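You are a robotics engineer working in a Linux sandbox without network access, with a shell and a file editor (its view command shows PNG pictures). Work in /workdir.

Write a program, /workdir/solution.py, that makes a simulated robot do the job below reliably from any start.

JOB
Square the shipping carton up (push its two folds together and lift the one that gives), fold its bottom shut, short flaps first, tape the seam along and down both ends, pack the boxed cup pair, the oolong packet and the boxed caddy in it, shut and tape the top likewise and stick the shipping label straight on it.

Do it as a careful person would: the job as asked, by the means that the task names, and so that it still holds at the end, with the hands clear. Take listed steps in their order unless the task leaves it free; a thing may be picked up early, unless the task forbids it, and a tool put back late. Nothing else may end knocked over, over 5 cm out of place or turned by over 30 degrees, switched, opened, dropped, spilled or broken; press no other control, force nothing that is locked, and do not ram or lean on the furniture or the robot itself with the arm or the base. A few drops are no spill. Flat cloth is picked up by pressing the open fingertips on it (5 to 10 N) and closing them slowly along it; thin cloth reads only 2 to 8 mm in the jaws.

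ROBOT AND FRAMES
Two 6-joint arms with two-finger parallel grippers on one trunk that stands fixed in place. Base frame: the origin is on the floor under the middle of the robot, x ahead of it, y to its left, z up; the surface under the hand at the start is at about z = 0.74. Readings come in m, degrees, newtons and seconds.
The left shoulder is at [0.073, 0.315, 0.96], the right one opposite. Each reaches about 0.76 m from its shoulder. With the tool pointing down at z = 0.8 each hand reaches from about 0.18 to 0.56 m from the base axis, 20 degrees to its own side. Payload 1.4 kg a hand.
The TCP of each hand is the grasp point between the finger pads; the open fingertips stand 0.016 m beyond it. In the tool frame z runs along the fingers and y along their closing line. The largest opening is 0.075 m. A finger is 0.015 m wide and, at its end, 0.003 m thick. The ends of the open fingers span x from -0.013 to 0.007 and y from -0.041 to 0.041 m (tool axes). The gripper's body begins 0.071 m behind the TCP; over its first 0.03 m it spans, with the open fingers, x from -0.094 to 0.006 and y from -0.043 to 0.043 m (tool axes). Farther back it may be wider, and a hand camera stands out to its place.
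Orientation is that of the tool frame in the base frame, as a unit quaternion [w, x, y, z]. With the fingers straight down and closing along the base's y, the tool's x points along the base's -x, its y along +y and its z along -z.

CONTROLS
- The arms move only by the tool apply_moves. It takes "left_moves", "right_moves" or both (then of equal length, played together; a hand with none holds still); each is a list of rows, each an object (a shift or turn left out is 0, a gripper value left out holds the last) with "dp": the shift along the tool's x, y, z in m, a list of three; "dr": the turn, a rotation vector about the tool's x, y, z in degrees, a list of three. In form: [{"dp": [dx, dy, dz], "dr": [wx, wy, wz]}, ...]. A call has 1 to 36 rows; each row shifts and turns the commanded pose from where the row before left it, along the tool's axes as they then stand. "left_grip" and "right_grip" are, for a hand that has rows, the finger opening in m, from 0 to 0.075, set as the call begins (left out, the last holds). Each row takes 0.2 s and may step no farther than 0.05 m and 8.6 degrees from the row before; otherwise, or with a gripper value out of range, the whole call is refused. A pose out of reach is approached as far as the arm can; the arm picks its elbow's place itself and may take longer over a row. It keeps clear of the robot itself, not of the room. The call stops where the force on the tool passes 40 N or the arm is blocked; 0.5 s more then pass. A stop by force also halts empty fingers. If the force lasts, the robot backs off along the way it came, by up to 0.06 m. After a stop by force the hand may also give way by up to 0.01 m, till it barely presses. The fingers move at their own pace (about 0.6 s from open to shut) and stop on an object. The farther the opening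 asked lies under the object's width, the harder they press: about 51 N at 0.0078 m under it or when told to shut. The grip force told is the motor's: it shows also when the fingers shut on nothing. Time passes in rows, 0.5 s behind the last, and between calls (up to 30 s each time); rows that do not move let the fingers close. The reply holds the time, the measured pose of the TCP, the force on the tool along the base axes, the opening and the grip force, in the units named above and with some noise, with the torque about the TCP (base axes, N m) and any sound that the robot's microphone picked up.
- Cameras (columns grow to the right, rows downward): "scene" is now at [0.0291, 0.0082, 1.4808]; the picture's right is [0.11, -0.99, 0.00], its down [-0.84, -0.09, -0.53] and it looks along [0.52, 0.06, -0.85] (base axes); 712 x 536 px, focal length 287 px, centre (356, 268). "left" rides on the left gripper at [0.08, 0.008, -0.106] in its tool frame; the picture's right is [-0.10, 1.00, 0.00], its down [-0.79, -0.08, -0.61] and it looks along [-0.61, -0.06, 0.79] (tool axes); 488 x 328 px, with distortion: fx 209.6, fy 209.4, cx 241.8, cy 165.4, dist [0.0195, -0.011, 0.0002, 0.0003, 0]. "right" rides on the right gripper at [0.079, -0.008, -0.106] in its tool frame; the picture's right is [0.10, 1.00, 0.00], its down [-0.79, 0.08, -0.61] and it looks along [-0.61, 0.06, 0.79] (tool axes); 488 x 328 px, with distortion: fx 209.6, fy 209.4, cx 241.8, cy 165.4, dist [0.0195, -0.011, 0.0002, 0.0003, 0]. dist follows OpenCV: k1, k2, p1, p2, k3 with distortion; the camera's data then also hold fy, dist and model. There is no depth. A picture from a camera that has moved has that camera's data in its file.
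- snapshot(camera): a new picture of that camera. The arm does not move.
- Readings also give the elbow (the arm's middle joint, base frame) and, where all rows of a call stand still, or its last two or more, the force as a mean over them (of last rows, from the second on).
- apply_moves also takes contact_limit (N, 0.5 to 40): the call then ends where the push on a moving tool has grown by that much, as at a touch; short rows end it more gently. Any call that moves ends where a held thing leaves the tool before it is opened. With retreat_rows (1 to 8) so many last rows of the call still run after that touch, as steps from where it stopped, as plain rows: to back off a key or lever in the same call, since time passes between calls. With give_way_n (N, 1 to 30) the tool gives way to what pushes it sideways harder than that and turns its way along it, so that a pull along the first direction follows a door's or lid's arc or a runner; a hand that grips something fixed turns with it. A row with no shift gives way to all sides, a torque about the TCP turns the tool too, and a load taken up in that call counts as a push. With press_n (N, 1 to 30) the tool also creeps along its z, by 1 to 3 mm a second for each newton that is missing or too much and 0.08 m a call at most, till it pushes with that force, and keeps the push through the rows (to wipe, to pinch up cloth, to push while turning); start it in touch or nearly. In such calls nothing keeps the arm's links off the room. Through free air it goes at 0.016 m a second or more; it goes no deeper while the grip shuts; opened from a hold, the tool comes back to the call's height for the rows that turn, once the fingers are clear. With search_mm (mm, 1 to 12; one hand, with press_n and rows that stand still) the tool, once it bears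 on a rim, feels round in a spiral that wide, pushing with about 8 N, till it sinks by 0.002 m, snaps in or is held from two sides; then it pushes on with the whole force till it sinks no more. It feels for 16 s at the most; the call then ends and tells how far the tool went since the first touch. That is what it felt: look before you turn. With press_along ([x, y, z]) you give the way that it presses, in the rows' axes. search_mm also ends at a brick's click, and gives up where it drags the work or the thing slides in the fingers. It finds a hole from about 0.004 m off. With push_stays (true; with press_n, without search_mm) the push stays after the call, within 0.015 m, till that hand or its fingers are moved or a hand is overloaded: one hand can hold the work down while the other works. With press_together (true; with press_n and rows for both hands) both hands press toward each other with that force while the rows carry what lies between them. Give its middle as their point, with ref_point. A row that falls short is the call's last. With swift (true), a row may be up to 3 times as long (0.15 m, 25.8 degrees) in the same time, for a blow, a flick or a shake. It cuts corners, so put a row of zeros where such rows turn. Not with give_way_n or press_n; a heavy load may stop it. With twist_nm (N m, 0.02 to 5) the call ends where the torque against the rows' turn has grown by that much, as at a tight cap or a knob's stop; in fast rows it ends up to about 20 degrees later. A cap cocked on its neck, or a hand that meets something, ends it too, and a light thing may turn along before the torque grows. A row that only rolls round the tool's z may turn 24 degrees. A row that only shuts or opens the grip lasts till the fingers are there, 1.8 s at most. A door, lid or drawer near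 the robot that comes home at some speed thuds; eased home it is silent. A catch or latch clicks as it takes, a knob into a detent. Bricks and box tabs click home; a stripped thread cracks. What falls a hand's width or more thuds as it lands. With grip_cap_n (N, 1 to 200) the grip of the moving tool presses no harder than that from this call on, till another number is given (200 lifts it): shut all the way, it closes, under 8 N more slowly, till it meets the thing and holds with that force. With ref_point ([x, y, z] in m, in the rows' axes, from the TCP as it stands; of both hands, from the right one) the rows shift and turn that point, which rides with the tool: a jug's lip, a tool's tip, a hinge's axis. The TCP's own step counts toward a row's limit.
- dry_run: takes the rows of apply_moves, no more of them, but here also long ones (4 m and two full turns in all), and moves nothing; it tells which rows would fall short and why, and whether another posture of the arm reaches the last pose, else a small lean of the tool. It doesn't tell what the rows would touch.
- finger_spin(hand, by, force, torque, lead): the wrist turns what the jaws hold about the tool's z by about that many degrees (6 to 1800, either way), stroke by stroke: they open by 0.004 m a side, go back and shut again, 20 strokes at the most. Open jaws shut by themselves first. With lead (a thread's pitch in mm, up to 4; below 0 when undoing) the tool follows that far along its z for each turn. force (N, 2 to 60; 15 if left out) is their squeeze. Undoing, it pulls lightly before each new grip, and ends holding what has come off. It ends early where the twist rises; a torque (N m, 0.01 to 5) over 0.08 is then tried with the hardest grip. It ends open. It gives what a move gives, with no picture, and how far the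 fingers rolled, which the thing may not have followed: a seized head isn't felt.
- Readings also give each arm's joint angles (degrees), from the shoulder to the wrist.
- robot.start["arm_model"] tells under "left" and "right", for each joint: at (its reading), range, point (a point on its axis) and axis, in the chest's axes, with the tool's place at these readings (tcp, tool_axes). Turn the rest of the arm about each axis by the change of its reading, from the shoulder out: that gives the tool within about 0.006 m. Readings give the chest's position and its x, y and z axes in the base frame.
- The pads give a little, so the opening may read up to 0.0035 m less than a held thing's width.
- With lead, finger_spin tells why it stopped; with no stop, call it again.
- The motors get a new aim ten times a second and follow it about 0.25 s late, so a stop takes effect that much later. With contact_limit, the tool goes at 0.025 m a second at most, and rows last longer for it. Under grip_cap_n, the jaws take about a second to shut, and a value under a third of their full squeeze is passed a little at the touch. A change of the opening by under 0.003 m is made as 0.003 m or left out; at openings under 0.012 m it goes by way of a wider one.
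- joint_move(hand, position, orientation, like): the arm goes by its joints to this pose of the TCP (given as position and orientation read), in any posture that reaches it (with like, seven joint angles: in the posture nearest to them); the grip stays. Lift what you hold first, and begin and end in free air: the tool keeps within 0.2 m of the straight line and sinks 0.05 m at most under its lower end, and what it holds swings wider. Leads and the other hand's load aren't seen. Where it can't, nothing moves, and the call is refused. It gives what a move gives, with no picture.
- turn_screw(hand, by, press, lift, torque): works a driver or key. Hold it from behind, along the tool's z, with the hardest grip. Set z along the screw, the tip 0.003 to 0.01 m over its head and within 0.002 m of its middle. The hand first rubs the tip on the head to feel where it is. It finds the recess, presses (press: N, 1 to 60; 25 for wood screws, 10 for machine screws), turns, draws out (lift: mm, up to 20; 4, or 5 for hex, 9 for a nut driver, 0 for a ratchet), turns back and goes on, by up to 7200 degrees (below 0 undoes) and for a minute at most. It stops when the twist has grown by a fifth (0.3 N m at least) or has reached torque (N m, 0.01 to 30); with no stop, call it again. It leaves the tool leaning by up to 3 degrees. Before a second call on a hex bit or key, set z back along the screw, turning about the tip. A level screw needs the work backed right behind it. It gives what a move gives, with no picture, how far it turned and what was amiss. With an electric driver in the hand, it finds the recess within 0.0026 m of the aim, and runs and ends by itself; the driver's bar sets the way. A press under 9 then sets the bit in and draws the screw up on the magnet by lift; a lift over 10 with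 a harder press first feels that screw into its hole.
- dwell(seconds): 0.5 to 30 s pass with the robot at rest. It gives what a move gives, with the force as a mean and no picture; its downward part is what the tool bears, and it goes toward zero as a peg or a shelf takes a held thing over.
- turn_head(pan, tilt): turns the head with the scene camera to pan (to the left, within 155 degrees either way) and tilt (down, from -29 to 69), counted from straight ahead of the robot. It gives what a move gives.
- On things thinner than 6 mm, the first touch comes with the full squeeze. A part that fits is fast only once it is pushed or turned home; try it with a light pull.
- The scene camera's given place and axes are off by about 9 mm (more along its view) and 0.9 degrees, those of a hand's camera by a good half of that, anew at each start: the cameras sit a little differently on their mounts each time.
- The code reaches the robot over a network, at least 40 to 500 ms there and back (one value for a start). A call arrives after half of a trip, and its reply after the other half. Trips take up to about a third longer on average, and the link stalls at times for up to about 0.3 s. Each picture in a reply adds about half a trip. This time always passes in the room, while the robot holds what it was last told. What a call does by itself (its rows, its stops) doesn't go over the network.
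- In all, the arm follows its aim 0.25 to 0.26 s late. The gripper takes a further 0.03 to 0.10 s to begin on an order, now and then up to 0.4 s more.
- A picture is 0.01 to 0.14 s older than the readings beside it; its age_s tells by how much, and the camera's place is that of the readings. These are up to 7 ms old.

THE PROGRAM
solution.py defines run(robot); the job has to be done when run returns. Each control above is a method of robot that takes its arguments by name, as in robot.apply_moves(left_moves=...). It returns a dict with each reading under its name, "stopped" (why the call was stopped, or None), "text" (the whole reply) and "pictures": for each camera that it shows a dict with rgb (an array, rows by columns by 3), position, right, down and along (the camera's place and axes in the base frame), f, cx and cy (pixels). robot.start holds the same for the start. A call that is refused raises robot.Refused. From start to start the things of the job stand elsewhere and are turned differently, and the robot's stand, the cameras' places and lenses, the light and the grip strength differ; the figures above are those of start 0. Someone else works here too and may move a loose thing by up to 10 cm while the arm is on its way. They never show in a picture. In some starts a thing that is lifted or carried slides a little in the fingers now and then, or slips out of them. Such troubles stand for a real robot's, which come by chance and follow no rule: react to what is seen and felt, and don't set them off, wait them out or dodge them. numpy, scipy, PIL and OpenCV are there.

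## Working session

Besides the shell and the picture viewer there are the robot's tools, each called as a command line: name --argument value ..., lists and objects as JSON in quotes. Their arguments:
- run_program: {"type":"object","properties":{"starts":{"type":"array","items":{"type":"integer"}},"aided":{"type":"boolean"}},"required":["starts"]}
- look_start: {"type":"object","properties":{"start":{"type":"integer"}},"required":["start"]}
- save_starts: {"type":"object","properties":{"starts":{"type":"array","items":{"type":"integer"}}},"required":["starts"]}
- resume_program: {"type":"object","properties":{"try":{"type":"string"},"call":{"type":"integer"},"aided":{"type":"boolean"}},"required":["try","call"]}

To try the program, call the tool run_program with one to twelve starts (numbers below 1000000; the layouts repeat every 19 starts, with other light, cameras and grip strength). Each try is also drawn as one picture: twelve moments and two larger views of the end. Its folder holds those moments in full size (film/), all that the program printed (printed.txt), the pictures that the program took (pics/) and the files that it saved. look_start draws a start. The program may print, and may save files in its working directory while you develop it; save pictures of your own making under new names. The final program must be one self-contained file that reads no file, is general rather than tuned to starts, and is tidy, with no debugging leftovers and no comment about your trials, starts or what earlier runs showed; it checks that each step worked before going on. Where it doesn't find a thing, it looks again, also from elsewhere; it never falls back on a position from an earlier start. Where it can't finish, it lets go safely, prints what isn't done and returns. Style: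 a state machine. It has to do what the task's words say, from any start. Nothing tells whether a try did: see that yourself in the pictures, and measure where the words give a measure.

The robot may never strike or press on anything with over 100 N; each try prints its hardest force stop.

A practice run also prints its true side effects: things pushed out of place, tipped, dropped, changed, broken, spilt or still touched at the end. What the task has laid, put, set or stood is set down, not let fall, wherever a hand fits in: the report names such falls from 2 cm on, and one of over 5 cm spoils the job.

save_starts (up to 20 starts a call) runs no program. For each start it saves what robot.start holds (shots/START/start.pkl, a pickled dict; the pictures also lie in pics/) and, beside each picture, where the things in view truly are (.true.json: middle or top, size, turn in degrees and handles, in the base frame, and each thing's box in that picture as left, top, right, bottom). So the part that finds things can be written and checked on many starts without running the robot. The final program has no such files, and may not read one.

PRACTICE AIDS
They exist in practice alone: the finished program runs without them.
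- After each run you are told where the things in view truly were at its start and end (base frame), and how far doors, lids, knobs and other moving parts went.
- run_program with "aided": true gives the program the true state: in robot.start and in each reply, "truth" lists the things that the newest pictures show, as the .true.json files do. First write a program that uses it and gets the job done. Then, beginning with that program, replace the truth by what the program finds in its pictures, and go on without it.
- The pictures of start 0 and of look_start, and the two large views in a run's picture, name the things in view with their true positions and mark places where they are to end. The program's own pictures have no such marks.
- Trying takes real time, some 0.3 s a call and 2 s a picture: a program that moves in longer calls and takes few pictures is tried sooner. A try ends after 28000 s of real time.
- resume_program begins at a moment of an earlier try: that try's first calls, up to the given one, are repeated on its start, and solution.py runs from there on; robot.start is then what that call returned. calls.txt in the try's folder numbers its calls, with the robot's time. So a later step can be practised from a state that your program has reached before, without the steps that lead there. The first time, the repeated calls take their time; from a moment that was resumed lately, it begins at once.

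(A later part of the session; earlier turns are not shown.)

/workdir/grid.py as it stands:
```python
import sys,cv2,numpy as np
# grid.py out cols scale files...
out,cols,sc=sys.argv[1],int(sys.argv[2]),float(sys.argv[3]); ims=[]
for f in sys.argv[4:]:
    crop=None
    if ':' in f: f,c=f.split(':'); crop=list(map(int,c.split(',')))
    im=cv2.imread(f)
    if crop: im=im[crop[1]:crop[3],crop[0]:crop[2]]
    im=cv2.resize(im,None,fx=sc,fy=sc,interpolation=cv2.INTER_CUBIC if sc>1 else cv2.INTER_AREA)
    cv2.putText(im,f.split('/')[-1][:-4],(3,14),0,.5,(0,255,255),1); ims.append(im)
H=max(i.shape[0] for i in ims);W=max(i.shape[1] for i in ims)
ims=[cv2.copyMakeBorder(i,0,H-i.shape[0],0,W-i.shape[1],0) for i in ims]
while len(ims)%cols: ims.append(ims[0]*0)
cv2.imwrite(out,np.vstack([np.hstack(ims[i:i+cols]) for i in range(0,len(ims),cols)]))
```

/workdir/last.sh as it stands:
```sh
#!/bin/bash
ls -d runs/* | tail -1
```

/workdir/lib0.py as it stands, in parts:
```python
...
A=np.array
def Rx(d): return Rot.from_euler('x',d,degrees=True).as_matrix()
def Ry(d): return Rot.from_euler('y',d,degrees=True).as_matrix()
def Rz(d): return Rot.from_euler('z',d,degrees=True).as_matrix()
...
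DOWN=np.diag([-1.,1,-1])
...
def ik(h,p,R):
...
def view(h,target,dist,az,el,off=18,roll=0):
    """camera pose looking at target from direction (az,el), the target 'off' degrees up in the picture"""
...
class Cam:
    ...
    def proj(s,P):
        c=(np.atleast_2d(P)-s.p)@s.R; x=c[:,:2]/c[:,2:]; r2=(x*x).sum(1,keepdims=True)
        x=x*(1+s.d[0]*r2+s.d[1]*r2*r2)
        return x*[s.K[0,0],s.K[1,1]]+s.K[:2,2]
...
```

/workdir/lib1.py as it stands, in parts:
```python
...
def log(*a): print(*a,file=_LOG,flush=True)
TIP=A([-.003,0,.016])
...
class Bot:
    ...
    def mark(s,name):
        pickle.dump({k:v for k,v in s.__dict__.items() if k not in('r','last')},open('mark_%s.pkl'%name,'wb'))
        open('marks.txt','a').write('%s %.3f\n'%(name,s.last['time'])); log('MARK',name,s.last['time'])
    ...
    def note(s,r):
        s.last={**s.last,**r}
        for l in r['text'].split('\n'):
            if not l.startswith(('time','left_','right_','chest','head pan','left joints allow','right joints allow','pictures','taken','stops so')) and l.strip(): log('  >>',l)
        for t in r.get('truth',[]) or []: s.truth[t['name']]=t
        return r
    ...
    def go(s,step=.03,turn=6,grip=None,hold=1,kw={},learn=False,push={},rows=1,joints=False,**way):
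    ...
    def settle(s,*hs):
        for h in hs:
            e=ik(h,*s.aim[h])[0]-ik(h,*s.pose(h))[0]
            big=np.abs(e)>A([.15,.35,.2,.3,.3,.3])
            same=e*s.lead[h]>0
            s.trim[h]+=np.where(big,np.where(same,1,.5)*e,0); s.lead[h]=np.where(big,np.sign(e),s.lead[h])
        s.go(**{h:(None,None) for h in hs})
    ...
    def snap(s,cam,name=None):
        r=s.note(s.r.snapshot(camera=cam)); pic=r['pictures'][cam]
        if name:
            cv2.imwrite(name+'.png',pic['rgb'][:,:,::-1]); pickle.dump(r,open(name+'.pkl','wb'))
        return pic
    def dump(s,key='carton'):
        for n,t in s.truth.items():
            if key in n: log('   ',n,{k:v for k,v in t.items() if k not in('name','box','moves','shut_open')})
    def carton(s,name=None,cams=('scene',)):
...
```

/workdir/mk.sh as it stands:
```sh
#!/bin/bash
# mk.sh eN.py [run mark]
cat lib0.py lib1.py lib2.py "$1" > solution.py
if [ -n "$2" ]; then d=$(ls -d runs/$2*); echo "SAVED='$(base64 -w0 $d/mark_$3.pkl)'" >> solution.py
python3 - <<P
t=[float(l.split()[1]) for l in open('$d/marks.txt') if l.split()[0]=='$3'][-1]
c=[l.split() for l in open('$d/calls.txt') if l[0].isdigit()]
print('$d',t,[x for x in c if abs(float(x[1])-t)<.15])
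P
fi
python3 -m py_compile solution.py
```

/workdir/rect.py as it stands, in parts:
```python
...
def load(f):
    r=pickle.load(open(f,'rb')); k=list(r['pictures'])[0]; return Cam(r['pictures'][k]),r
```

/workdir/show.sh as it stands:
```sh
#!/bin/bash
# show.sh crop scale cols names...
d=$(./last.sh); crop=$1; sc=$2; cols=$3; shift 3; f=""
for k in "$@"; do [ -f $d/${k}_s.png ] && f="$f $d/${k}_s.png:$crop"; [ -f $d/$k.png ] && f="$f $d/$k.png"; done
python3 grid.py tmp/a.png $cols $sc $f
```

View /workdir/tmp/a.png

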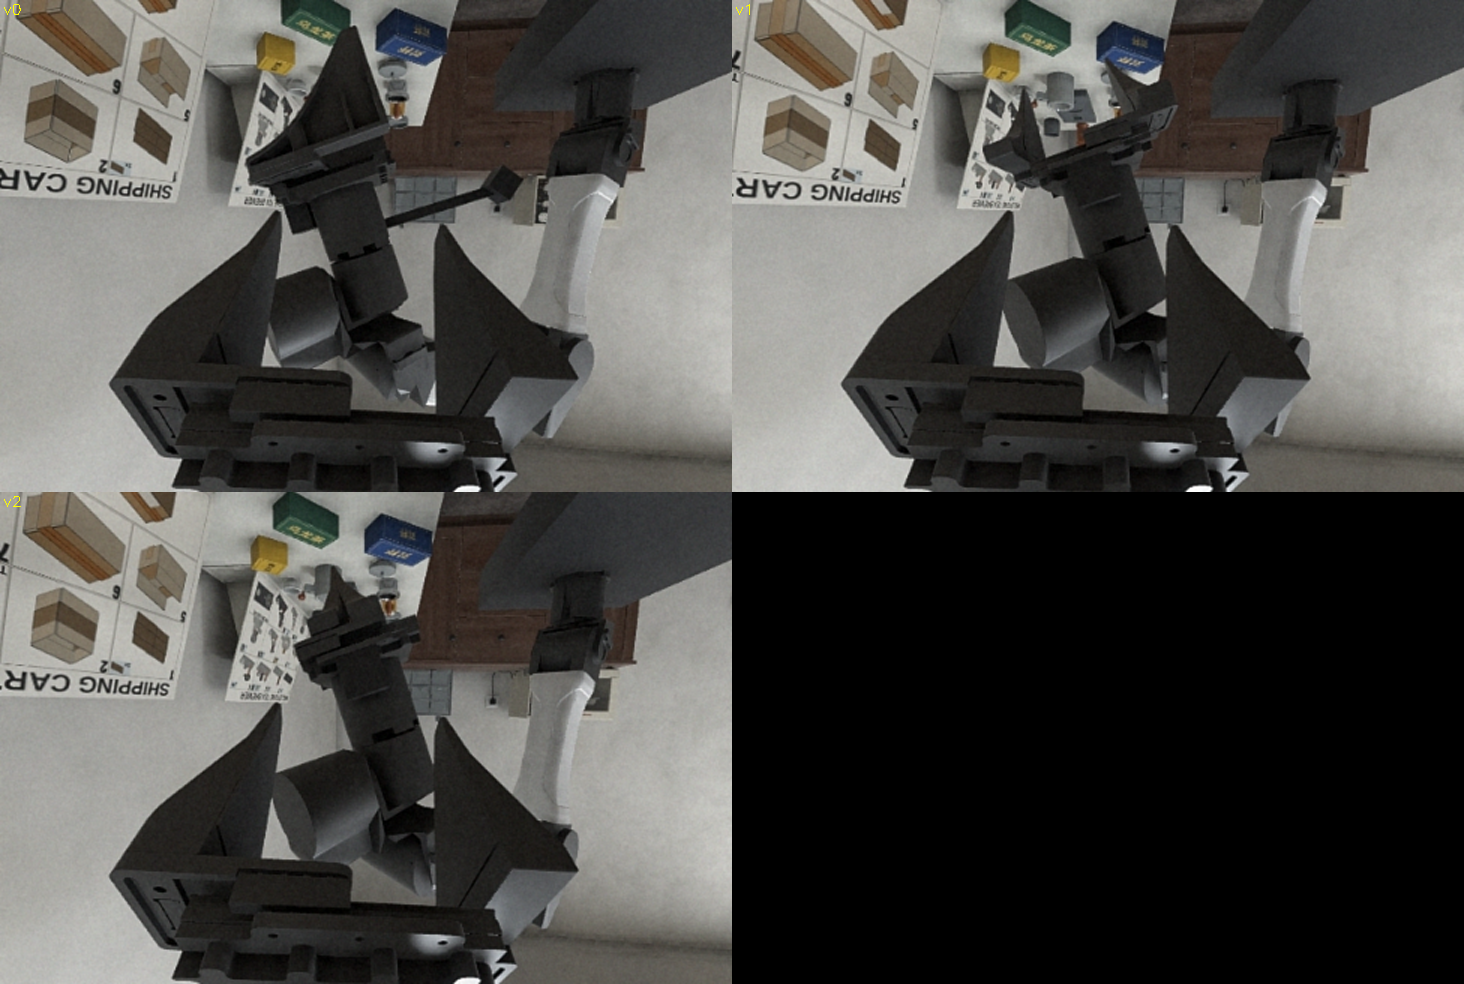

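```bash
cd /workdir && cat > t.py <<'E'
exec(open('lib0.py').read())
d='runs/021_start2/'
out=[]
for k,(ax,off) in enumerate((((0,2),-.04),((1,2),0.),((1,2),0.))):
    r=pickle.load(open(d+'v%d.pkl'%k,'rb')); p,R=pickle.load(open(d+'p%d.pkl'%k,'rb')); c=Cam(r['pictures']['right'])
    print(R.T@(c.p-p))
    u,v=np.meshgrid(np.arange(-.12,.12,.0005),np.arange(-.2,.05,.0005))
    P=np.zeros(u.shape+(3,)); P[...,ax[0]]=u; P[...,2]=v; P[...,1-ax[0]]=off
    uv=c.proj(p+P.reshape(-1,3)@R.T).reshape(u.shape+(2,)).astype('f4')
    im=cv2.remap(c.rgb[:,:,::-1],uv[...,0],uv[...,1],cv2.INTER_CUBIC); im=(255*(im/255.)**.55).astype('u1')
    for x in np.arange(-.12,.121,.02): 
        X=int((x+.12)/.0005); cv2.line(im,(X,0),(X,8),(0,0,255)); cv2.putText(im,'%d'%round(x*1000),(X-10,20),0,.35,(0,0,255))
        for z in np.arange(-.2,.05,.02): cv2.circle(im,(X,int((z+.2)/.0005)),1,(0,255,255),-1)
    for z in np.arange(-.2,.05,.02): cv2.putText(im,'%d'%round(z*1000),(0,int((z+.2)/.0005)+4),0,.35,(0,0,255))
    out.append(im)
cv2.imwrite('tmp/a.png',np.hstack(out))
E
python3 t.py
```

```text
[-0.0115 -0.2654 -0.1132]
[-0.2865 -0.0085 -0.1147]
[-0.2872 -0.0108 -0.1137]
```

View /workdir/tmp/a.png

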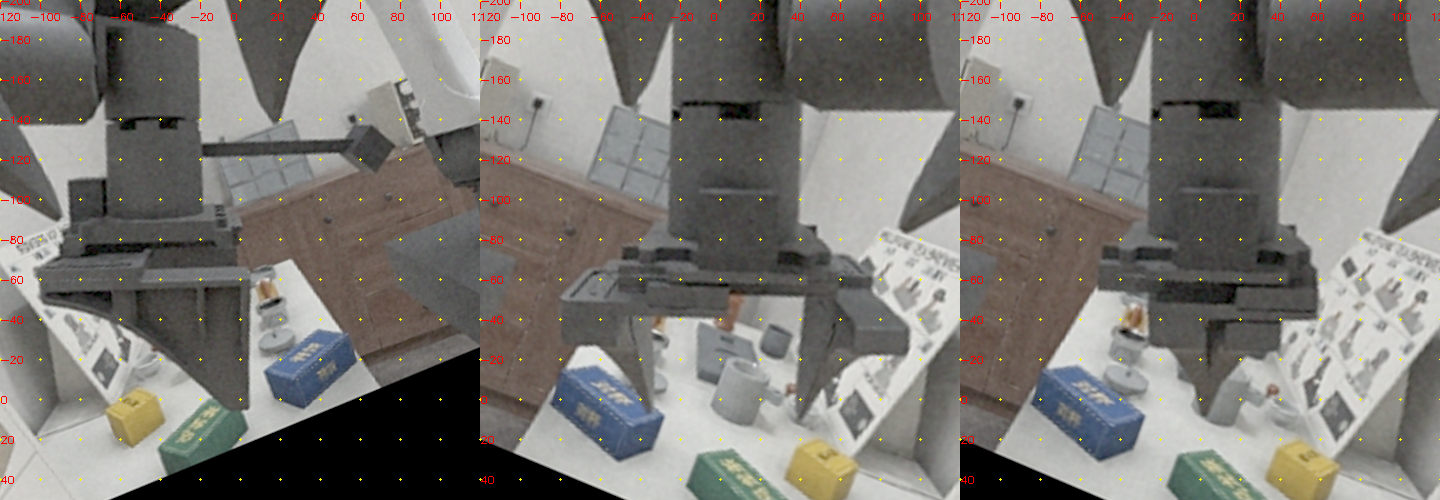

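```bash
cd /workdir && cat runs/004_start17/solution.py | sed -n '/^def run/,$p' | head -50; cut -c1-200 runs/004_start17/log.txt 2>/dev/null| head -30; ls runs/004_start17 runs/003_start17; cat rect.py
```

```text
def run(robot):
    b=Bot(robot)
    b.go(left=([.25,.42,1.0],DOWN),right=([.315,-.307,.9],DOWN),grip={'right':.06})
    b.go(right=([.315,-.307,.81],DOWN)); settle(b,'right',[.315,-.307,.81],DOWN,1)
    b.go(step=.01,right=(b.cmd['right'][0]+[0,0,-.043],None))
    b.snap('right','g0')
    b.go(right=(None,None),grip={'right':0},hold=4)
    b.snap('right','g1'); b.dump('gun')
    b.go(step=.01,right=(b.cmd['right'][0]+[-.03,0,.01],None))
    b.go(step=.02,right=([.28,-.3,.93],None))
    b.snap('right','g2'); b.dump('gun')
    b.go(right=([.30,-.065,.93],Rz(60)@DOWN))
    b.snap('scene','s0'); b.dump('gun')
    g=b.truth['red tape gun']; T=A(g['centre'])+Rz(g['yaw'])@Ry(g['tilt'])@[.13,-.035,0]; print(T)
    k=0
    for az,el,roll in [(120,80,60),(120,60,60),(150,30,0),(150,5,0),(120,10,0),(90,10,30),(90,30,30)]:
        p,R=view('left',T,.17,az,el,24,roll); print(ik('left',p,R))
        b.go(left=(p,R)); b.snap('left','v%d'%k); k+=1
    b.dump('gun')
runs/003_start17:
calls.txt
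film
film.png
pics
printed.txt
s0.pkl
s0.png
s1.pkl
s1.png
solution.py
v0.pkl
v0.png
v1.pkl
v1.png
v2.pkl
v2.png
v3.pkl
v3.png
v4.pkl
v4.png
v5.pkl
v5.png
v6.pkl
v6.png
v7.pkl
v7.png

runs/004_start17:
calls.txt
film
film.png
g0.pkl
g0.png
g1.pkl
g1.png
g2.pkl
g2.png
pics
printed.txt
s0.pkl
s0.png
solution.py
v0.pkl
v0.png
v1.pkl
v1.png
v2.pkl
v2.png
v3.pkl
v3.png
v4.pkl
v4.png
v5.pkl
v5.png
v6.pkl
v6.png
from lib0 import *
import sys
def rect(cam,z,x0,x1,y0,y1,res=.0005):
    xs=np.arange(x1,x0,-res); ys=np.arange(y1,y0,-res)
    X,Y=np.meshgrid(xs,ys,indexing='ij'); P=np.c_[X.ravel(),Y.ravel(),np.full(X.size,z)]
    uv=cam.proj(P).astype(np.float32).reshape(*X.shape,2)
    im=cv2.remap(cam.rgb,uv[...,0],uv[...,1],cv2.INTER_CUBIC)[:,:,::-1].copy()
    for x in np.arange(np.ceil(x0/.02)*.02,x1,.02):
        r=int((x1-x)/res); cv2.line(im,(0,r),(12,r),(255,0,0)); cv2.putText(im,'%.2f'%x,(12,r+4),0,.35,(255,0,0))
        for y in np.arange(np.ceil(y0/.02)*.02,y1,.02): cv2.circle(im,(int((y1-y)/res),r),1,(255,255,0),-1)
    for y in np.arange(np.ceil(y0/.02)*.02,y1,.02):
        c=int((y1-y)/res); cv2.putText(im,'%d'%round(y*100),(c-10,10),0,.35,(255,0,0))
    return im
def load(f):
    r=pickle.load(open(f,'rb')); k=list(r['pictures'])[0]; return Cam(r['pictures'][k]),r
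```

```bash
cd /workdir && d=runs/004_start17; e=runs/003_start17; python3 grid.py tmp/a.png 3 1.0 $d/v0.png $d/v1.png $d/v2.png $d/v3.png $d/v5.png $d/g1.png $e/v4.png $e/v5.png $e/v6.png
```

```text
(no output)
```

View /workdir/tmp/a.png

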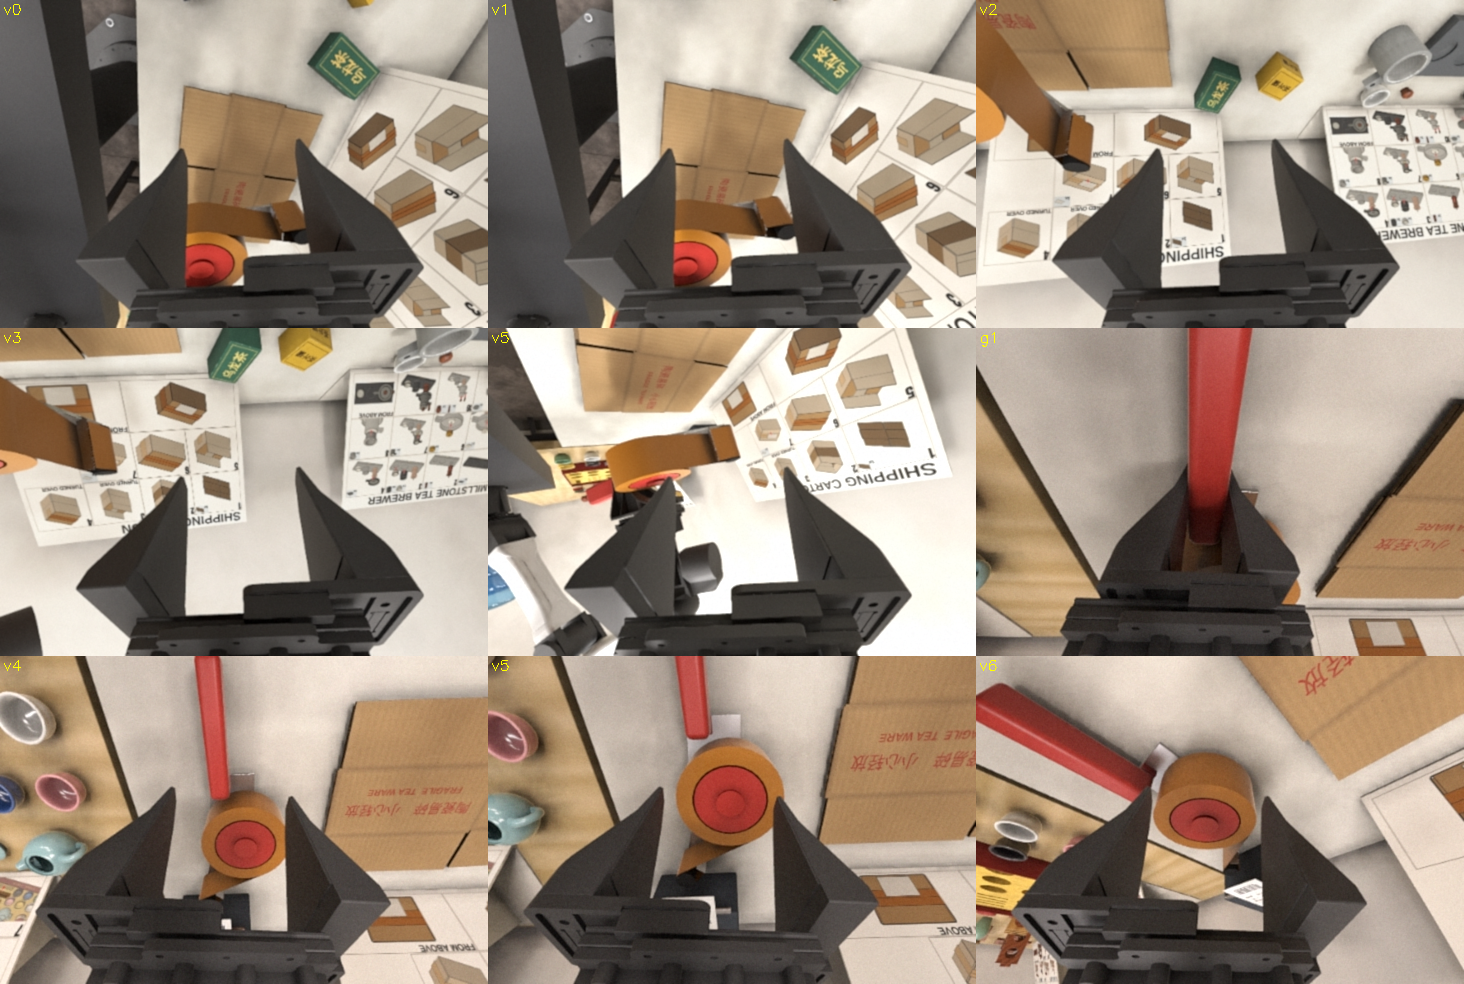

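```bash
cd /workdir && cat >> lib2.py <<'E'
def gun_frame(b):
    g=b.truth['red tape gun']; R=Rz(g['yaw']); return A(g['centre'])+R@[.1415,-.0505,0],R
def on(F,p,R): return F[0]+F[1]@A(p,float),F[1]@R
NAT=(A([-.228,.0335,-.006]),Ry(-15)@DOWN)
MIR=(A([-.197,.0335,-.006]),Ry(-10)@Rz(180)@DOWN)
def up(P,d): return (P[0]+[0,0,d],P[1])
def pick(b,h,P,w=.05):
    b.go(joints=True,grip={h:w},**{h:up(P,.1)}); b.go(**{h:up(P,.055)}); b.settle(h)
    b.go(step=.012,**{h:P}); b.settle(h); b.go(hold=4,grip={h:0},**{h:(None,None)})
def get_gun(b):
    b.snap('scene'); b.snap('right'); F=gun_frame(b)
    pick(b,'right',on(F,*NAT)); b.dump('gun')
    R=Rz(-55); F2=(A([F[0][0]-.22,-.22,F[0][2]])-R@[NAT[0][0],NAT[0][1],0],R)
    b.go(step=.01,right=up(on(F,*NAT),.03),push={'right':[0,0,4.5]})
    b.go(step=.015,right=up(on(F2,*NAT),.03))
    b.go(step=.008,right=on(F2,*NAT),push={'right':[0,0,0]})
    b.go(hold=3,right=(None,None),grip={'right':.05}); b.go(right=up(on(F2,*NAT),.1))
    b.snap('scene'); b.snap('right'); b.dump('gun'); F2=gun_frame(b)
    pick(b,'right',on(F2,*MIR))
    b.go(step=.01,right=up(on(F2,*MIR),.03),push={'right':[0,0,4.5]})
    b.go(right=up(on(F2,*MIR),.15))
UPR=A([[0,0,-1],[0,-1,0],[-1,0,0.]])
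def gun_at(p,lean=0,Z=np.eye(3)): return on((A(p,float),Z@Rx(-lean)@UPR),*MIR)
E
cat > e16.py <<'E'
def run(robot):
    b=Bot(robot)
    b.go(left=([.25,.45,1.0],DOWN),right=([.28,-.3,.95],DOWN))
    get_gun(b); b.carton('a'); b.dump('gun')
    X=.42; y0=-.33
    b.go(joints=True,right=gun_at([X,y0,.84])); b.settle('right'); b.carton('b'); b.dump('gun')
    b.mark('a')
E
python3 - <<'E'
exec(open('/workdir/lib0.py').read()); TIP=0
exec(open('/workdir/lib2.py').read())
for X in (.36,.42,.48):
  for y in (-.33,-.2,-.11,0,.14):
    for z in (.752,.85,.92):
        print(X,y,z,*[ (np.round(q).astype(int),round(m)) for q,m in [ik('right',*gun_at([X,y,z],l)) for l in (-30,0,30)]])
E
```

```text
0.36 -0.33 0.752 (array([-52,  11, 159, -64,  34,  17]), 16) (array([-23, -29, 171, -41,  67,  -4]), 4) (array([ 27, -19, 173, -54, 121, -25]), 2)
0.36 -0.33 0.85 (array([-52, -14, 148, -29,  34,  17]), 27) (array([-23, -43, 151,  -7,  67,  -4]), 24) (array([ 27, -41, 155, -14, 121, -25]), 20)
0.36 -0.33 0.92 (array([-52, -21, 136, -10,  34,  17]), 32) (array([-23, -42, 135,   8,  67,  -4]), 40) (array([ 27, -42, 140,   2, 121, -25]), 35)
0.36 -0.2 0.752 (array([-23,   1, 178, -78,  62,  26]), -3) (array([ 24, -29, 171, -41, 114,   4]), 4) (array([ 54,   2, 154, -50, 148, -16]), 21)
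0.36 -0.2 0.85 (array([-23, -39, 163, -24,  62,  26]), 12) (array([ 24, -43, 151,  -7, 114,   4]), 24) (array([ 54, -16, 141, -19, 148, -16]), 30)
0.36 -0.2 0.92 (array([-23, -44, 148,  -4,  62,  26]), 27) (array([ 24, -42, 135,   8, 114,   4]), 40) (array([ 54, -20, 127,  -1, 148, -16]), 30)
0.36 -0.11 0.752 (array([ 10,  -1, 180, -81,  95,  31]), -5) (array([ 46, -11, 161, -45, 135,  10]), 14) (array([ 63,  16, 135, -39, 157, -10]), 21)
0.36 -0.11 0.85 (array([ 10, -44, 164, -22,  95,  31]), 11) (array([ 46, -27, 144, -13, 135,  10]), 31) (array([ 63,   2, 124, -14, 157, -10]), 21)
0.36 -0.11 0.92 (array([ 10, -47, 149,  -3,  95,  31]), 26) (array([ 46, -29, 129,   4, 135,  10]), 43) (array([ 63,  -2, 111,   3, 157, -10]), 21)
0.36 0 0.752 (array([ 42,   7, 169, -75, 127,  37]), 6) (array([ 61,   8, 140, -38, 149,  17]), 29) (array([ 70,  32, 106, -19, 163,  -1]), 15)
0.36 0 0.85 (array([ 42, -25, 157, -31, 127,  37]), 18) (array([ 61,  -5, 127, -12, 149,  17]), 29) (array([ 70,  23,  95,   1, 163,  -1]), 15)
0.36 0 0.92 (array([ 42, -32, 143, -11, 127,  37]), 32) (array([ 61,  -8, 113,   4, 149,  17]), 29) (array([ 70,  21,  82,  17, 163,  -1]), 15)
0.36 0.14 0.752 (array([ 62,  21, 142, -58, 146,  43]), 30) (array([ 70,  30, 105, -19, 158,  25]), 20) (array([ 75,  65,  45,  21, 167,   9]), 11)
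0.36 0.14 0.85 (array([ 62,   3, 134, -31, 146,  43]), 32) (array([ 70,  22,  93,   1, 158,  25]), 20) (array([ 75,  69,  14,  48, 167,   9]), -8)
0.36 0.14 0.92 (array([ 62,  -4, 124, -14, 146,  43]), 32) (array([ 70,  21,  79,  17, 158,  25]), 20) (array([ 75,  62,  14,  54, 167,   9]), -37)
0.42 -0.33 0.752 (array([-43,  18, 149, -65,  43,  21]), 23) (array([-17, -10, 161, -51,  73,  -3]), 14) (array([ 20,  -2, 162, -60, 115, -26]), 13)
0.42 -0.33 0.85 (array([-43,  -3, 141, -35,  43,  21]), 34) (array([-17, -26, 145, -18,  73,  -3]), 30) (array([ 20, -24, 148, -25, 115, -26]), 27)
0.42 -0.33 0.92 (array([-43, -11, 130, -16,  43,  21]), 41) (array([-17, -28, 130,  -1,  73,  -3]), 45) (array([ 20, -27, 134,  -7, 115, -26]), 41)
0.42 -0.2 0.752 (array([-17,  10, 165, -76,  68,  27]), 10) (array([ 18,  -9, 161, -51, 107,   3]), 14) (array([ 44,  11, 146, -53, 139, -20]), 29)
0.42 -0.2 0.85 (array([-17, -20, 155, -35,  68,  27]), 20) (array([ 18, -26, 145, -18, 107,   3]), 30) (array([ 44,  -6, 134, -25, 139, -20]), 39)
0.42 -0.2 0.92 (array([-17, -27, 142, -15,  68,  27]), 33) (array([ 18, -28, 130,  -1, 107,   3]), 45) (array([ 44, -11, 122,  -8, 139, -20]), 39)
0.42 -0.11 0.752 (array([  7,   9, 167, -78,  92,  31]), 8) (array([ 37,   0, 152, -49, 126,   7]), 23) (array([ 55,  22, 128, -43, 149, -16]), 29)
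0.42 -0.11 0.85 (array([  7, -22, 156, -35,  92,  31]), 19) (array([ 37, -15, 137, -20, 126,   7]), 38) (array([ 55,   9, 118, -20, 149, -16]), 29)
0.42 -0.11 0.92 (array([  7, -30, 143, -15,  92,  31]), 32) (array([ 37, -18, 123,  -3, 126,   7]), 52) (array([ 55,   5, 106,  -4, 149, -16]), 29)
0.42 0 0.752 (array([ 33,  14, 158, -73, 118,  35]), 15) (array([ 52,  14, 133, -42, 141,  12]), 37) (array([ 63,  37, 101, -26, 156, -10]), 22)
0.42 0 0.85 (array([ 33, -11, 149, -38, 118,  35]), 26) (array([ 52,   2, 121, -17, 141,  12]), 37) (array([ 63,  28,  91,  -7, 156, -10]), 22)
0.42 0 0.92 (array([ 33, -19, 137, -18, 118,  35]), 38) (array([ 52,  -1, 108,  -1, 141,  12]), 37) (array([ 63,  26,  78,   8, 156, -10]), 22)
0.42 0.14 0.752 (array([ 53,  26, 134, -58, 137,  40]), 30) (array([ 63,  35,  99, -23, 151,  19]), 27) (array([ 69,  70,  37,  12, 162,  -3]), 10)
0.42 0.14 0.85 (array([ 53,   9, 127, -34, 137,  40]), 41) (array([ 63,  27,  88,  -4, 151,  19]), 27) (array([ 69,  71,  14,  34, 162,  -3]), -14)
0.42 0.14 0.92 (array([ 53,   3, 117, -17, 137,  40]), 41) (array([ 63,  26,  73,  12, 151,  19]), 27) (array([ 69,  64,  14,  41, 162,  -3]), -41)
0.48 -0.33 0.752 (array([-36,  25, 138, -62,  50,  23]), 26) (array([-13,   4, 149, -52,  77,  -2]), 26) (array([ 16,   9, 149, -60, 110, -27]), 26)
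0.48 -0.33 0.85 (array([-36,   7, 131, -36,  50,  23]), 44) (array([-13, -11, 135, -24,  77,  -2]), 40) (array([ 16,  -9, 138, -30, 110, -27]), 37)
0.48 -0.33 0.92 (array([-36,   0, 121, -19,  50,  23]), 48) (array([-13, -15, 121,  -6,  77,  -2]), 54) (array([ 16, -14, 125, -12, 110, -27]), 50)
0.48 -0.2 0.752 (array([-13,  18, 152, -71,  72,  28]), 17) (array([ 14,   4, 148, -52, 104,   2]), 27) (array([ 37,  19, 135, -52, 132, -23]), 36)
0.48 -0.2 0.85 (array([-13,  -5, 144, -40,  72,  28]), 31) (array([ 14, -11, 135, -24, 104,   2]), 40) (array([ 37,   4, 125, -28, 132, -23]), 46)
0.48 -0.2 0.92 (array([-13, -13, 132, -21,  72,  28]), 43) (array([ 14, -15, 121,  -6, 104,   2]), 54) (array([ 37,  -1, 113, -11, 132, -23]), 46)
0.48 -0.11 0.752 (array([  6,  18, 153, -72,  91,  30]), 16) (array([ 30,  10, 140, -49, 120,   6]), 35) (array([ 48,  28, 119, -43, 142, -19]), 36)
0.48 -0.11 0.85 (array([  6,  -6, 145, -40,  91,  30]), 30) (array([ 30,  -4, 128, -23, 120,   6]), 47) (array([ 48,  16, 109, -22, 142, -19]), 36)
0.48 -0.11 0.92 (array([  6, -14, 134, -21,  91,  30]), 41) (array([ 30,  -7, 115,  -6, 120,   6]), 58) (array([ 48,  13,  98,  -6, 142, -19]), 36)
0.48 0 0.752 (array([ 27,  21, 146, -68, 112,  34]), 20) (array([ 45,  22, 123, -41, 134,  10]), 44) (array([ 56,  43,  92, -27, 150, -15]), 28)
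0.48 0 0.85 (array([ 27,   1, 138, -40, 112,  34]), 37) (array([ 45,  11, 112, -19, 134,  10]), 44) (array([ 56,  35,  82,  -9, 150, -15]), 28)
0.48 0 0.92 (array([ 27,  -7, 128, -21, 112,  34]), 47) (array([ 45,   8,  99,  -3, 134,  10]), 44) (array([ 56,  33,  68,   6, 150, -15]), 28)
0.48 0.14 0.752 (array([ 46,  32, 124, -55, 130,  38]), 33) (array([ 56,  41,  90, -23, 145,  15]), 33) (array([ 64,  82,  14,  17, 157,  -9]), -9)
0.48 0.14 0.85 (array([ 46,  17, 118, -34, 130,  38]), 48) (array([ 56,  34,  78,  -5, 145,  15]), 33) (array([ 64,  72,  14,  27, 157,  -9]), -31)
0.48 0.14 0.92 (array([ 46,  11, 108, -18, 130,  38]), 48) (array([ 56,  34,  62,  11, 145,  15]), 33) (array([ 64,  65,  14,  34, 157,  -9]), -56)
```

```bash
cd /workdir && cat > e16.py <<'E'
def run(robot):
    b=Bot(robot)
    b.go(left=([.25,.45,1.0],DOWN),right=([.28,-.3,.95],DOWN))
    get_gun(b); b.carton('a'); b.dump('gun')
    X=.45; y0=-.1
    b.go(joints=True,right=gun_at([X,-.2,.9])); b.go(right=gun_at([X,y0,.80])); b.settle('right'); b.carton('b'); b.dump('gun')
    b.mark('a')
    for k,(az,el) in enumerate(((110,15),(135,20))):
        b.go(joints=True,left=view('left',[X,y0+.02,.79],.25,az,el,24,0)); b.snap('left','v%d'%k)
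E
./mk.sh e16.py; python3 - <<'E'
exec(open('/workdir/lib0.py').read())
for az,el in((110,15),(135,20),(150,20),(90,15)):
    P=view('left',[.45,-.08,.79],.25,az,el,24,0); print(P[0],P[1][:,2],ik('left',*P))
E
```

```text
[0.4123 0.0233 0.8744] [ 0.2994 -0.8247 -0.4798] (array([ 26.6976,  19.3865, 127.3566, -19.8029,  52.9672, -18.6263]), np.float64(47.64340966910551))
[ 0.3777 -0.0078  0.8837] [ 0.588  -0.589  -0.5544] (array([ 42.9929,  12.2025, 132.3253, -20.8412,  88.2898,   4.6026]), np.float64(42.67470557106623))
[ 0.3615 -0.029   0.8837] [ 0.7204 -0.4167 -0.5544] (array([ 52.5996,  13.8137, 129.5493, -17.56  , 108.6134,  18.7074]), np.float64(45.45065094922836))
[0.4499 0.0299 0.8744] [-0.0007 -0.8774 -0.4798] (array([ 20.2087,  32.75  , 101.2014,  13.8215,  34.5503, -46.8326]), np.float64(32.55025217816865))
```

run_program --starts '[2]' --aided true

```text
start 2: the program ran to its end; ended at 53 s after 33 calls; force stops 0; side effects: pc gun is still touched; pc gun does not stay where it was left; picture: runs/022_start2/film.png
truly, at the start (base frame, m): shipping carton middle [0.451, 0.109, 0.742], turned -90.0 degrees; boxed cup pair middle [0.312, 0.384, 0.759], turned -35.0 degrees; shipping carton inside top [0.408, 0.109, 0.813], turned -90.0 degrees; oolong packet middle [0.453, 0.318, 0.757], turned 132.0 degrees; boxed caddy middle [0.554, 0.417, 0.76], turned -129.0 degrees; shipping label middle [0.628, -0.335, 0.815], turned -90.0 degrees; shipping carton back bottom flap middle [0.366, -0.03, 0.751], turned to 0.0 degrees (shut 90.0, open 0.0); millstone lid middle [0.345, 0.51, 0.752], turned 90.0 degrees; shipping carton back wall middle [0.45, -0.031, 0.751], turned to 178.0 degrees (shut 90.0, open 0.0); shipping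 carton front bottom flap middle [0.367, 0.109, 0.742], turned to 0.0 degrees (shut 90.0, open 0.0); millstone bowl middle [0.475, 0.524, 0.771], turned -30.0 degrees; shipping carton left bottom flap middle [0.371, 0.14, 0.748], turned to 0.0 degrees (shut 90.0, open 0.0); shipping carton left wall middle [0.451, 0.139, 0.748], turned to 2.0 degrees (shut 90.0, open 0.0); infuser basket middle [0.335, 0.6, 0.758], turned 90.0 degrees; shipping carton back top flap middle [0.534, -0.031, 0.751], turned to 0.0 degrees (shut 90.0, open 0.0); shipping carton left top flap middle [0.531, 0.139, 0.748], turned to 0.0 degrees (shut 90.0, open 0.0)
truly, at the end (base frame, m): boxed cup pair middle [0.312, 0.384, 0.759], turned -35.0 degrees; oolong packet middle [0.453, 0.318, 0.757], turned 132.0 degrees; boxed caddy middle [0.554, 0.417, 0.76], turned -129.0 degrees; shipping label middle [0.628, -0.335, 0.815], turned -90.0 degrees; red tape gun middle [0.455, -0.149, 0.945], turned 16.0 degrees; shipping carton back bottom flap middle [0.366, -0.03, 0.751], turned to 0.0 degrees (shut 90.0, open 0.0); shipping carton back wall middle [0.45, -0.031, 0.751], turned to 178.0 degrees (shut 90.0, open 0.0); shipping carton front bottom flap middle [0.367, 0.109, 0.742], turned to 0.0 degrees (shut 90.0, open 0.0); shipping carton left bottom flap middle [0.371, 0.14, 0.748], turned to 0.0 degrees (shut 90.0, open 0.0); shipping carton back top flap middle [0.534, -0.031, 0.751], turned to 0.0 degrees (shut 90.0, open 0.0); shipping carton left wall middle [0.451, 0.139, 0.748], turned to 2.0 degrees (shut 90.0, open 0.0); shipping carton front top flap middle [0.534, 0.109, 0.742], turned to 0.0 degrees (shut 90.0, open 0.0); shipping carton left top flap middle [0.531, 0.139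, 0.748], turned to 0.0 degrees (shut 90.0, open 0.0); carton leaflet middle [0.656, 0.065, 0.886], turned -84.0 degrees; label feeder middle [0.661, -0.335, 0.777], turned -90.0 degrees; tasting cup middle [0.4, -0.5, 0.754], turned 90.0 degrees
truly, parts that move: shipping carton back bottom flap turns from 90 (shut) to 0 (open) degrees: 0 at the start, 0 to 0 on the way, 0 at the end; shipping carton back wall turns from 90 (shut) to 0 (open) degrees: 178 at the start, 178 to 178 on the way, 178 at the end; shipping carton front bottom flap turns from 90 (shut) to 0 (open) degrees: 0 at the start, 0 to 0 on the way, 0 at the end; shipping carton left bottom flap turns from 90 (shut) to 0 (open) degrees: 0 at the start, 0 to 0 on the way, 0 at the end; shipping carton left wall turns from 90 (shut) to 0 (open) degrees: 2 at the start, 2 to 2 on the way, 2 at the end; shipping carton back top flap turns from 90 (shut) to 0 (open) degrees: 0 at the start, 0 to 0 on the way, 0 at the end; shipping carton left top flap turns from 90 (shut) to 0 (open) degrees: 0 at the start, 0 to 0 on the way, 0 at the end; shipping carton right bottom flap turns from 90 (shut) to 0 (open) degrees: -0 at the start, -0 to -0 on the way, -0 at the end
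```

```bash
cd /workdir && d=$(./last.sh); cut -c1-200 $d/log.txt | grep -v CARTON | head -50; ./show.sh 200,120,620,420 1.5 2 a b v0 v1
```

```text
t2.6 l [0.2498 0.4499 1.001 ] e [0 0 1] [-0.3  0.   0.1] F [ 1.  -0.3 -1.2] w 0.0749
t2.6 r [ 0.2803 -0.3008  0.9506] e [ 0 -1  1] [ 0.2 -0.2 -0.5] F [2.5 0.3 1.5] w 0.0749
t4.7 r [ 0.3326 -0.3078  0.8603] e [-3  1 -3] [0.3 1.  0.2] F [0.1 1.  1.2] w 0.0502
t5.9 r [ 0.3306 -0.3082  0.8145] e [-5  0 -4] [0.3 1.1 0.2] F [ 0.5 -0.5  1.2] w 0.0502
t6.8 r [ 0.3376 -0.3089  0.8207] e [2 0 3] [-0.4 -0.7 -0.2] F [-0.1 -0.7 -1. ] w 0.0502
t8.6 r [ 0.3331 -0.3092  0.7619] e [-2 -1 -1] [-0.4  0.4 -0.2] F [0.9 0.4 0.7] w 0.0502
t9.6 r [ 0.3341 -0.3071  0.762 ] e [-1  1 -1] [ 0.2  0.2 -0. ] F [-0.5  0.3  1.2] w 0.0502
t11.3 r [ 0.3341 -0.3066  0.7619] e [-1  2 -1] [ 0.4  0.2 -0.1] F [-0.5 -1.7  4.2] w 0.022
    red tape gun {'centre': [0.422, -0.293, 0.769], 'size': [0.307, 0.125, 0.058], 'yaw': -1.0, 'tilt': 0, 'foot_top_z': [0.74, 0.798], 'handles': [[0.328, -0.308, 0.769]]}
t12.9 r [ 0.3247 -0.3062  0.7917] e [-11   2  -1] [ 0.5  2.6 -0.1] F [ 0.3 -0.2 -5.5] w 0.0217
t15.7 r [ 0.3333 -0.2147  0.7914] e [-9  5 -2] [1.8 2.3 0.6] F [-2.1 -2.1 -3.3] w 0.0217
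t17.3 r [ 0.3358 -0.2209  0.7619] e [-7 -1 -1] [-0.3  1.1 -0.3] F [-0.1 -0.5  1.8] w 0.0217
t19.2 r [ 0.3359 -0.2213  0.7621] e [-7 -1 -1] [-0.3  1.1 -0.3] F [ 0.7  0.2 -0.6] w 0.0498
t20.8 r [ 0.3446 -0.2187  0.8666] e [2 1 4] [ 0.2 -0.8 -0.4] F [ 0.3  0.2 -0.7] w 0.0498
    red tape gun {'centre': [0.402, -0.283, 0.769], 'size': [0.307, 0.125, 0.058], 'yaw': -57.0, 'tilt': 0, 'foot_top_z': [0.74, 0.798], 'handles': [[0.336, -0.215, 0.769]]}
t28.0 r [ 0.3572 -0.2448  0.8645] e [0 1 2] [ 0.5 -0.5 -0.5] F [1.2 1.4 0.1] w 0.0498
t29.1 r [ 0.3544 -0.2456  0.8152] e [-3  0 -3] [-0.   0.7 -0.1] F [0.2 0.5 0.6] w 0.0498
t30.1 r [ 0.3578 -0.2442  0.8196] e [0 2 2] [ 0.6 -0.5 -0. ] F [ 2.1  1.3 -0.4] w 0.0498
t31.9 r [ 0.3561 -0.2447  0.7631] e [-1  1  0] [0.5 0.1 0.1] F [-0.5  0.9  1.1] w 0.0498
t32.8 r [ 0.3587 -0.2458  0.7635] e [1 0 0] [-0.1 -0.4  0. ] F [-1.4  0.1  1.4] w 0.0498
t34.6 r [ 0.3587 -0.246   0.7636] e [1 0 1] [-0.2 -0.3  0. ] F [-3.2  0.   2.1] w 0.022
t36.1 r [ 0.3552 -0.2452  0.7932] e [-2  1  0] [0.1 0.8 0.2] F [-0.5  0.2 -5.8] w 0.0217
t37.7 r [ 0.3558 -0.2456  0.9159] e [-2  0  3] [0.5 0.2 0.1] F [-0.3  0.  -5.7] w 0.0217
    red tape gun {'centre': [0.399, -0.282, 0.919], 'size': [0.307, 0.125, 0.058], 'yaw': -57.0, 'tilt': 1, 'foot_top_z': [0.887, 0.951], 'handles': [[0.334, -0.213, 0.921]]}
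t43.4 r [ 0.4562 -0.2334  1.1092] e [ 0  0 12] [ 0.6 -1.4 -0.2] F [ 3.   0.9 -1.6] w 0.0217
t45.2 r [ 0.4579 -0.1308  0.9989] e [2 3 2] [ 0.8 -0.3  0.3] F [-0.2  0.  -2. ] w 0.0217
t46.2 r [ 0.4583 -0.1324  1.0004] e [2 1 3] [ 0.7 -0.8 -0.5] F [ 0.4  0.1 -3. ] w 0.0217
    red tape gun {'centre': [0.456, -0.149, 0.947], 'size': [0.307, 0.125, 0.058], 'yaw': 18.0, 'tilt': 94, 'foot_top_z': [0.79, 1.103], 'handles': [[0.45, -0.133, 1.04]]}
MARK a 46.2
t50.4 l [0.4082 0.0259 0.8693] e [-4  3 -5] [0.6 0.9 0.2] F [-2.5  1.4 -0.3] w 0.0749
t52.5 l [ 0.3753 -0.0074  0.881 ] e [-2  0 -3] [ 0.7  0.6 -0.3] F [ 3.1 -2.6 -0.7] w 0.0749
```

View /workdir/tmp/a.png

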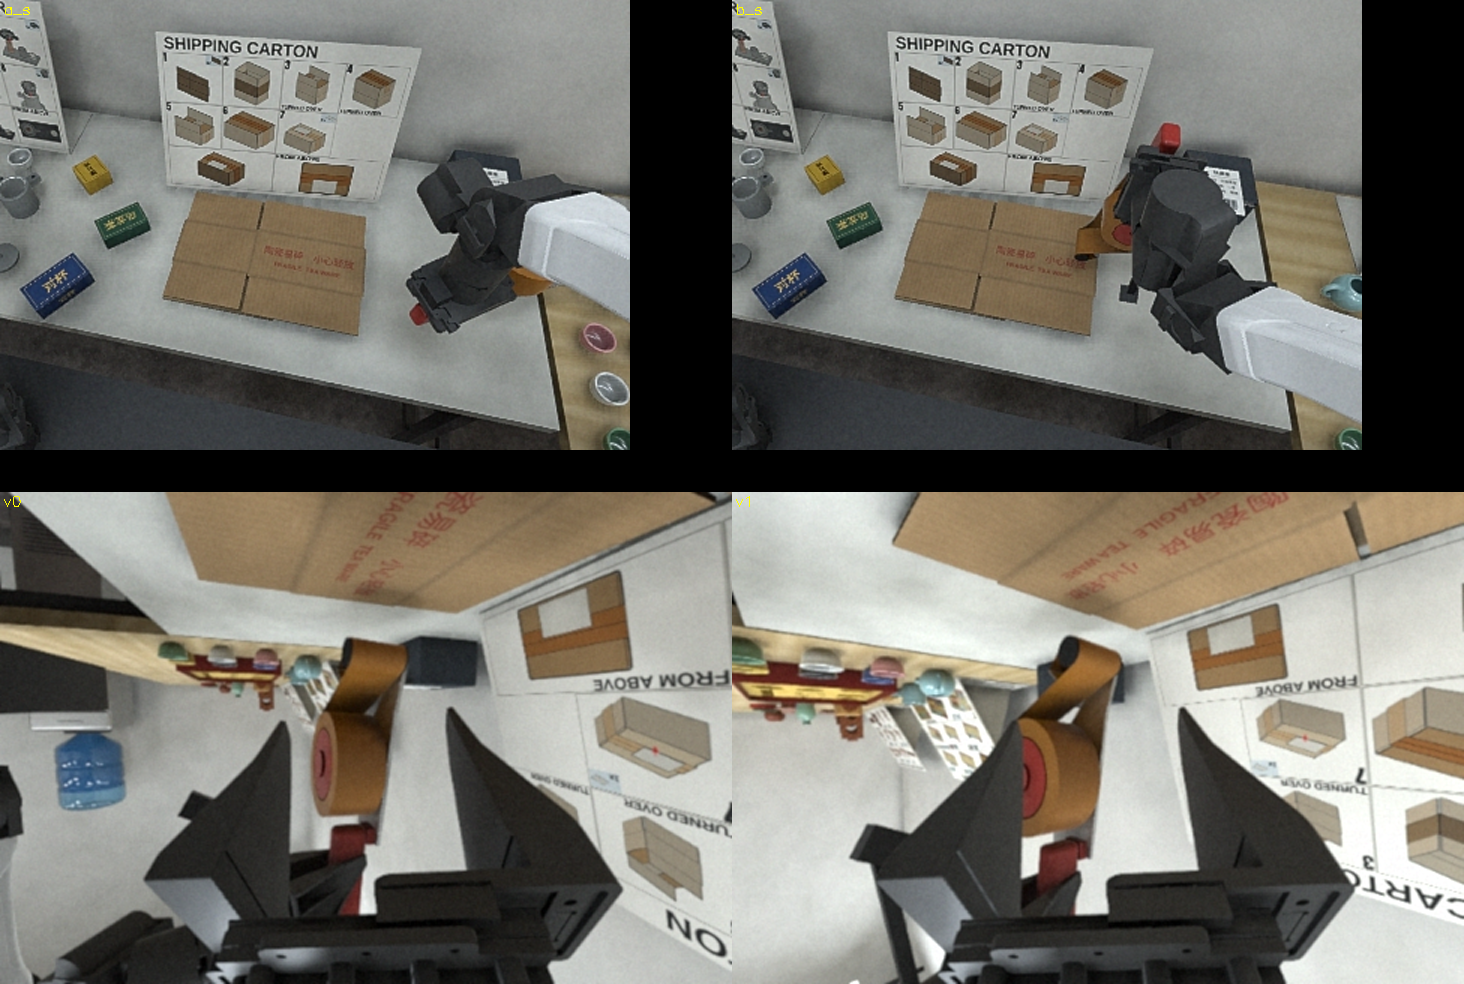

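```bash
cd /workdir && cat > e17.py <<'E'
def run(robot):
    b=Bot(robot)
    X=.45; y0=-.1
    def look(n,T):
        b.quiet=True; b.go(joints=True,left=view('left',T,.27,145,22,20,0)); b.quiet=False; b.snap('left',n); b.dump('gun'); b.dump('tape ')
    b.go(step=.01,right=gun_at([X,y0,.762])); look('v0',[X,y0,.77])
    b.go(rows=3,right=(None,None),push={'right':[0,0,-2]}); b.snap('left','v1')
    b.go(step=.006,right=gun_at([X,y0+.04,.762])); look('v2',[X,y0+.03,.77])
    b.go(step=.006,right=gun_at([X,y0+.10,.762])); look('v3',[X,y0+.06,.77]); b.carton('a')
    b.mark('a')
    b.go(step=.006,right=gun_at([X,y0+.13,.80]),push={'right':[0,0,4.5]}); look('v4',[X,y0+.1,.77]); b.carton('b')
    log(list(b.truth))
E
./mk.sh e17.py 022 a
```

```text
runs/022_start2 46.2 [['28', '46.2', 's', 'apply_moves'], ['29', '46.2', 's', 'snapshot']]
```

resume_program --try "022_start2" --call 29 --aided true

```text
start 2: the program ran to its end; ended at 64 s after 16 calls; force stops 0; side effects: pc gun is still touched; picture: runs/023_start2/film.png
truly, at the start (base frame, m): shipping carton middle [0.451, 0.109, 0.742], turned -90.0 degrees; boxed cup pair middle [0.312, 0.384, 0.759], turned -35.0 degrees; shipping carton inside top [0.408, 0.109, 0.813], turned -90.0 degrees; oolong packet middle [0.453, 0.318, 0.757], turned 132.0 degrees; boxed caddy middle [0.554, 0.417, 0.76], turned -129.0 degrees; shipping label middle [0.628, -0.335, 0.815], turned -90.0 degrees; shipping carton back bottom flap middle [0.366, -0.03, 0.751], turned to 0.0 degrees (shut 90.0, open 0.0); millstone lid middle [0.345, 0.51, 0.752], turned 90.0 degrees; shipping carton back wall middle [0.45, -0.031, 0.751], turned to 178.0 degrees (shut 90.0, open 0.0); shipping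 carton front bottom flap middle [0.367, 0.109, 0.742], turned to 0.0 degrees (shut 90.0, open 0.0); millstone bowl middle [0.475, 0.524, 0.771], turned -30.0 degrees; shipping carton left bottom flap middle [0.371, 0.14, 0.748], turned to 0.0 degrees (shut 90.0, open 0.0); shipping carton left wall middle [0.451, 0.139, 0.748], turned to 2.0 degrees (shut 90.0, open 0.0); infuser basket middle [0.335, 0.6, 0.758], turned 90.0 degrees; shipping carton back top flap middle [0.534, -0.031, 0.751], turned to 0.0 degrees (shut 90.0, open 0.0); shipping carton left top flap middle [0.531, 0.139, 0.748], turned to 0.0 degrees (shut 90.0, open 0.0)
truly, at the end (base frame, m): shipping carton middle [0.451, 0.109, 0.742], turned -90.0 degrees; boxed cup pair middle [0.312, 0.384, 0.759], turned -35.0 degrees; shipping carton inside top [0.408, 0.109, 0.813], turned -90.0 degrees; oolong packet middle [0.453, 0.318, 0.757], turned 132.0 degrees; boxed caddy middle [0.554, 0.417, 0.76], turned -129.0 degrees; shipping label middle [0.628, -0.335, 0.815], turned -90.0 degrees; red tape gun middle [0.444, -0.036, 0.908], turned -97.0 degrees; shipping carton front bottom flap middle [0.367, 0.109, 0.742], turned to 0.0 degrees (shut 90.0, open 0.0); shipping carton left bottom flap middle [0.371, 0.14, 0.748], turned to 0.0 degrees (shut 90.0, open 0.0); shipping carton back bottom flap middle [0.366, -0.03, 0.751], turned to 0.0 degrees (shut 90.0, open 0.0); shipping carton left wall middle [0.451, 0.139, 0.748], turned to 2.0 degrees (shut 90.0, open 0.0); shipping carton right bottom flap middle [0.37, -0.061, 0.744], turned to 0.0 degrees (shut 90.0, open 0.0); shipping carton back wall middle [0.45, -0.031, 0.751], turned to 178.0 degrees (shut 90.0, open 0.0); shipping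 carton front top flap middle [0.534, 0.109, 0.742], turned to -0.0 degrees (shut 90.0, open 0.0); shipping carton left top flap middle [0.531, 0.139, 0.748], turned to 0.0 degrees (shut 90.0, open 0.0); shipping carton back top flap middle [0.534, -0.031, 0.751], turned to 0.0 degrees (shut 90.0, open 0.0)
truly, parts that move: shipping carton back bottom flap turns from 90 (shut) to 0 (open) degrees: 0 at the start, 0 to 0 on the way, 0 at the end; shipping carton back wall turns from 90 (shut) to 0 (open) degrees: 178 at the start, 178 to 178 on the way, 178 at the end; shipping carton front bottom flap turns from 90 (shut) to 0 (open) degrees: 0 at the start, 0 to 0 on the way, 0 at the end; shipping carton left bottom flap turns from 90 (shut) to 0 (open) degrees: 0 at the start, 0 to 0 on the way, 0 at the end; shipping carton left wall turns from 90 (shut) to 0 (open) degrees: 2 at the start, 2 to 2 on the way, 2 at the end; shipping carton back top flap turns from 90 (shut) to 0 (open) degrees: 0 at the start, 0 to 0 on the way, 0 at the end; shipping carton left top flap turns from 90 (shut) to 0 (open) degrees: 0 at the start, 0 to 0 on the way, 0 at the end; shipping carton front top flap turns from 90 (shut) to 0 (open) degrees: 0 at the start, 0 to 0 on the way, -0 at the end
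```

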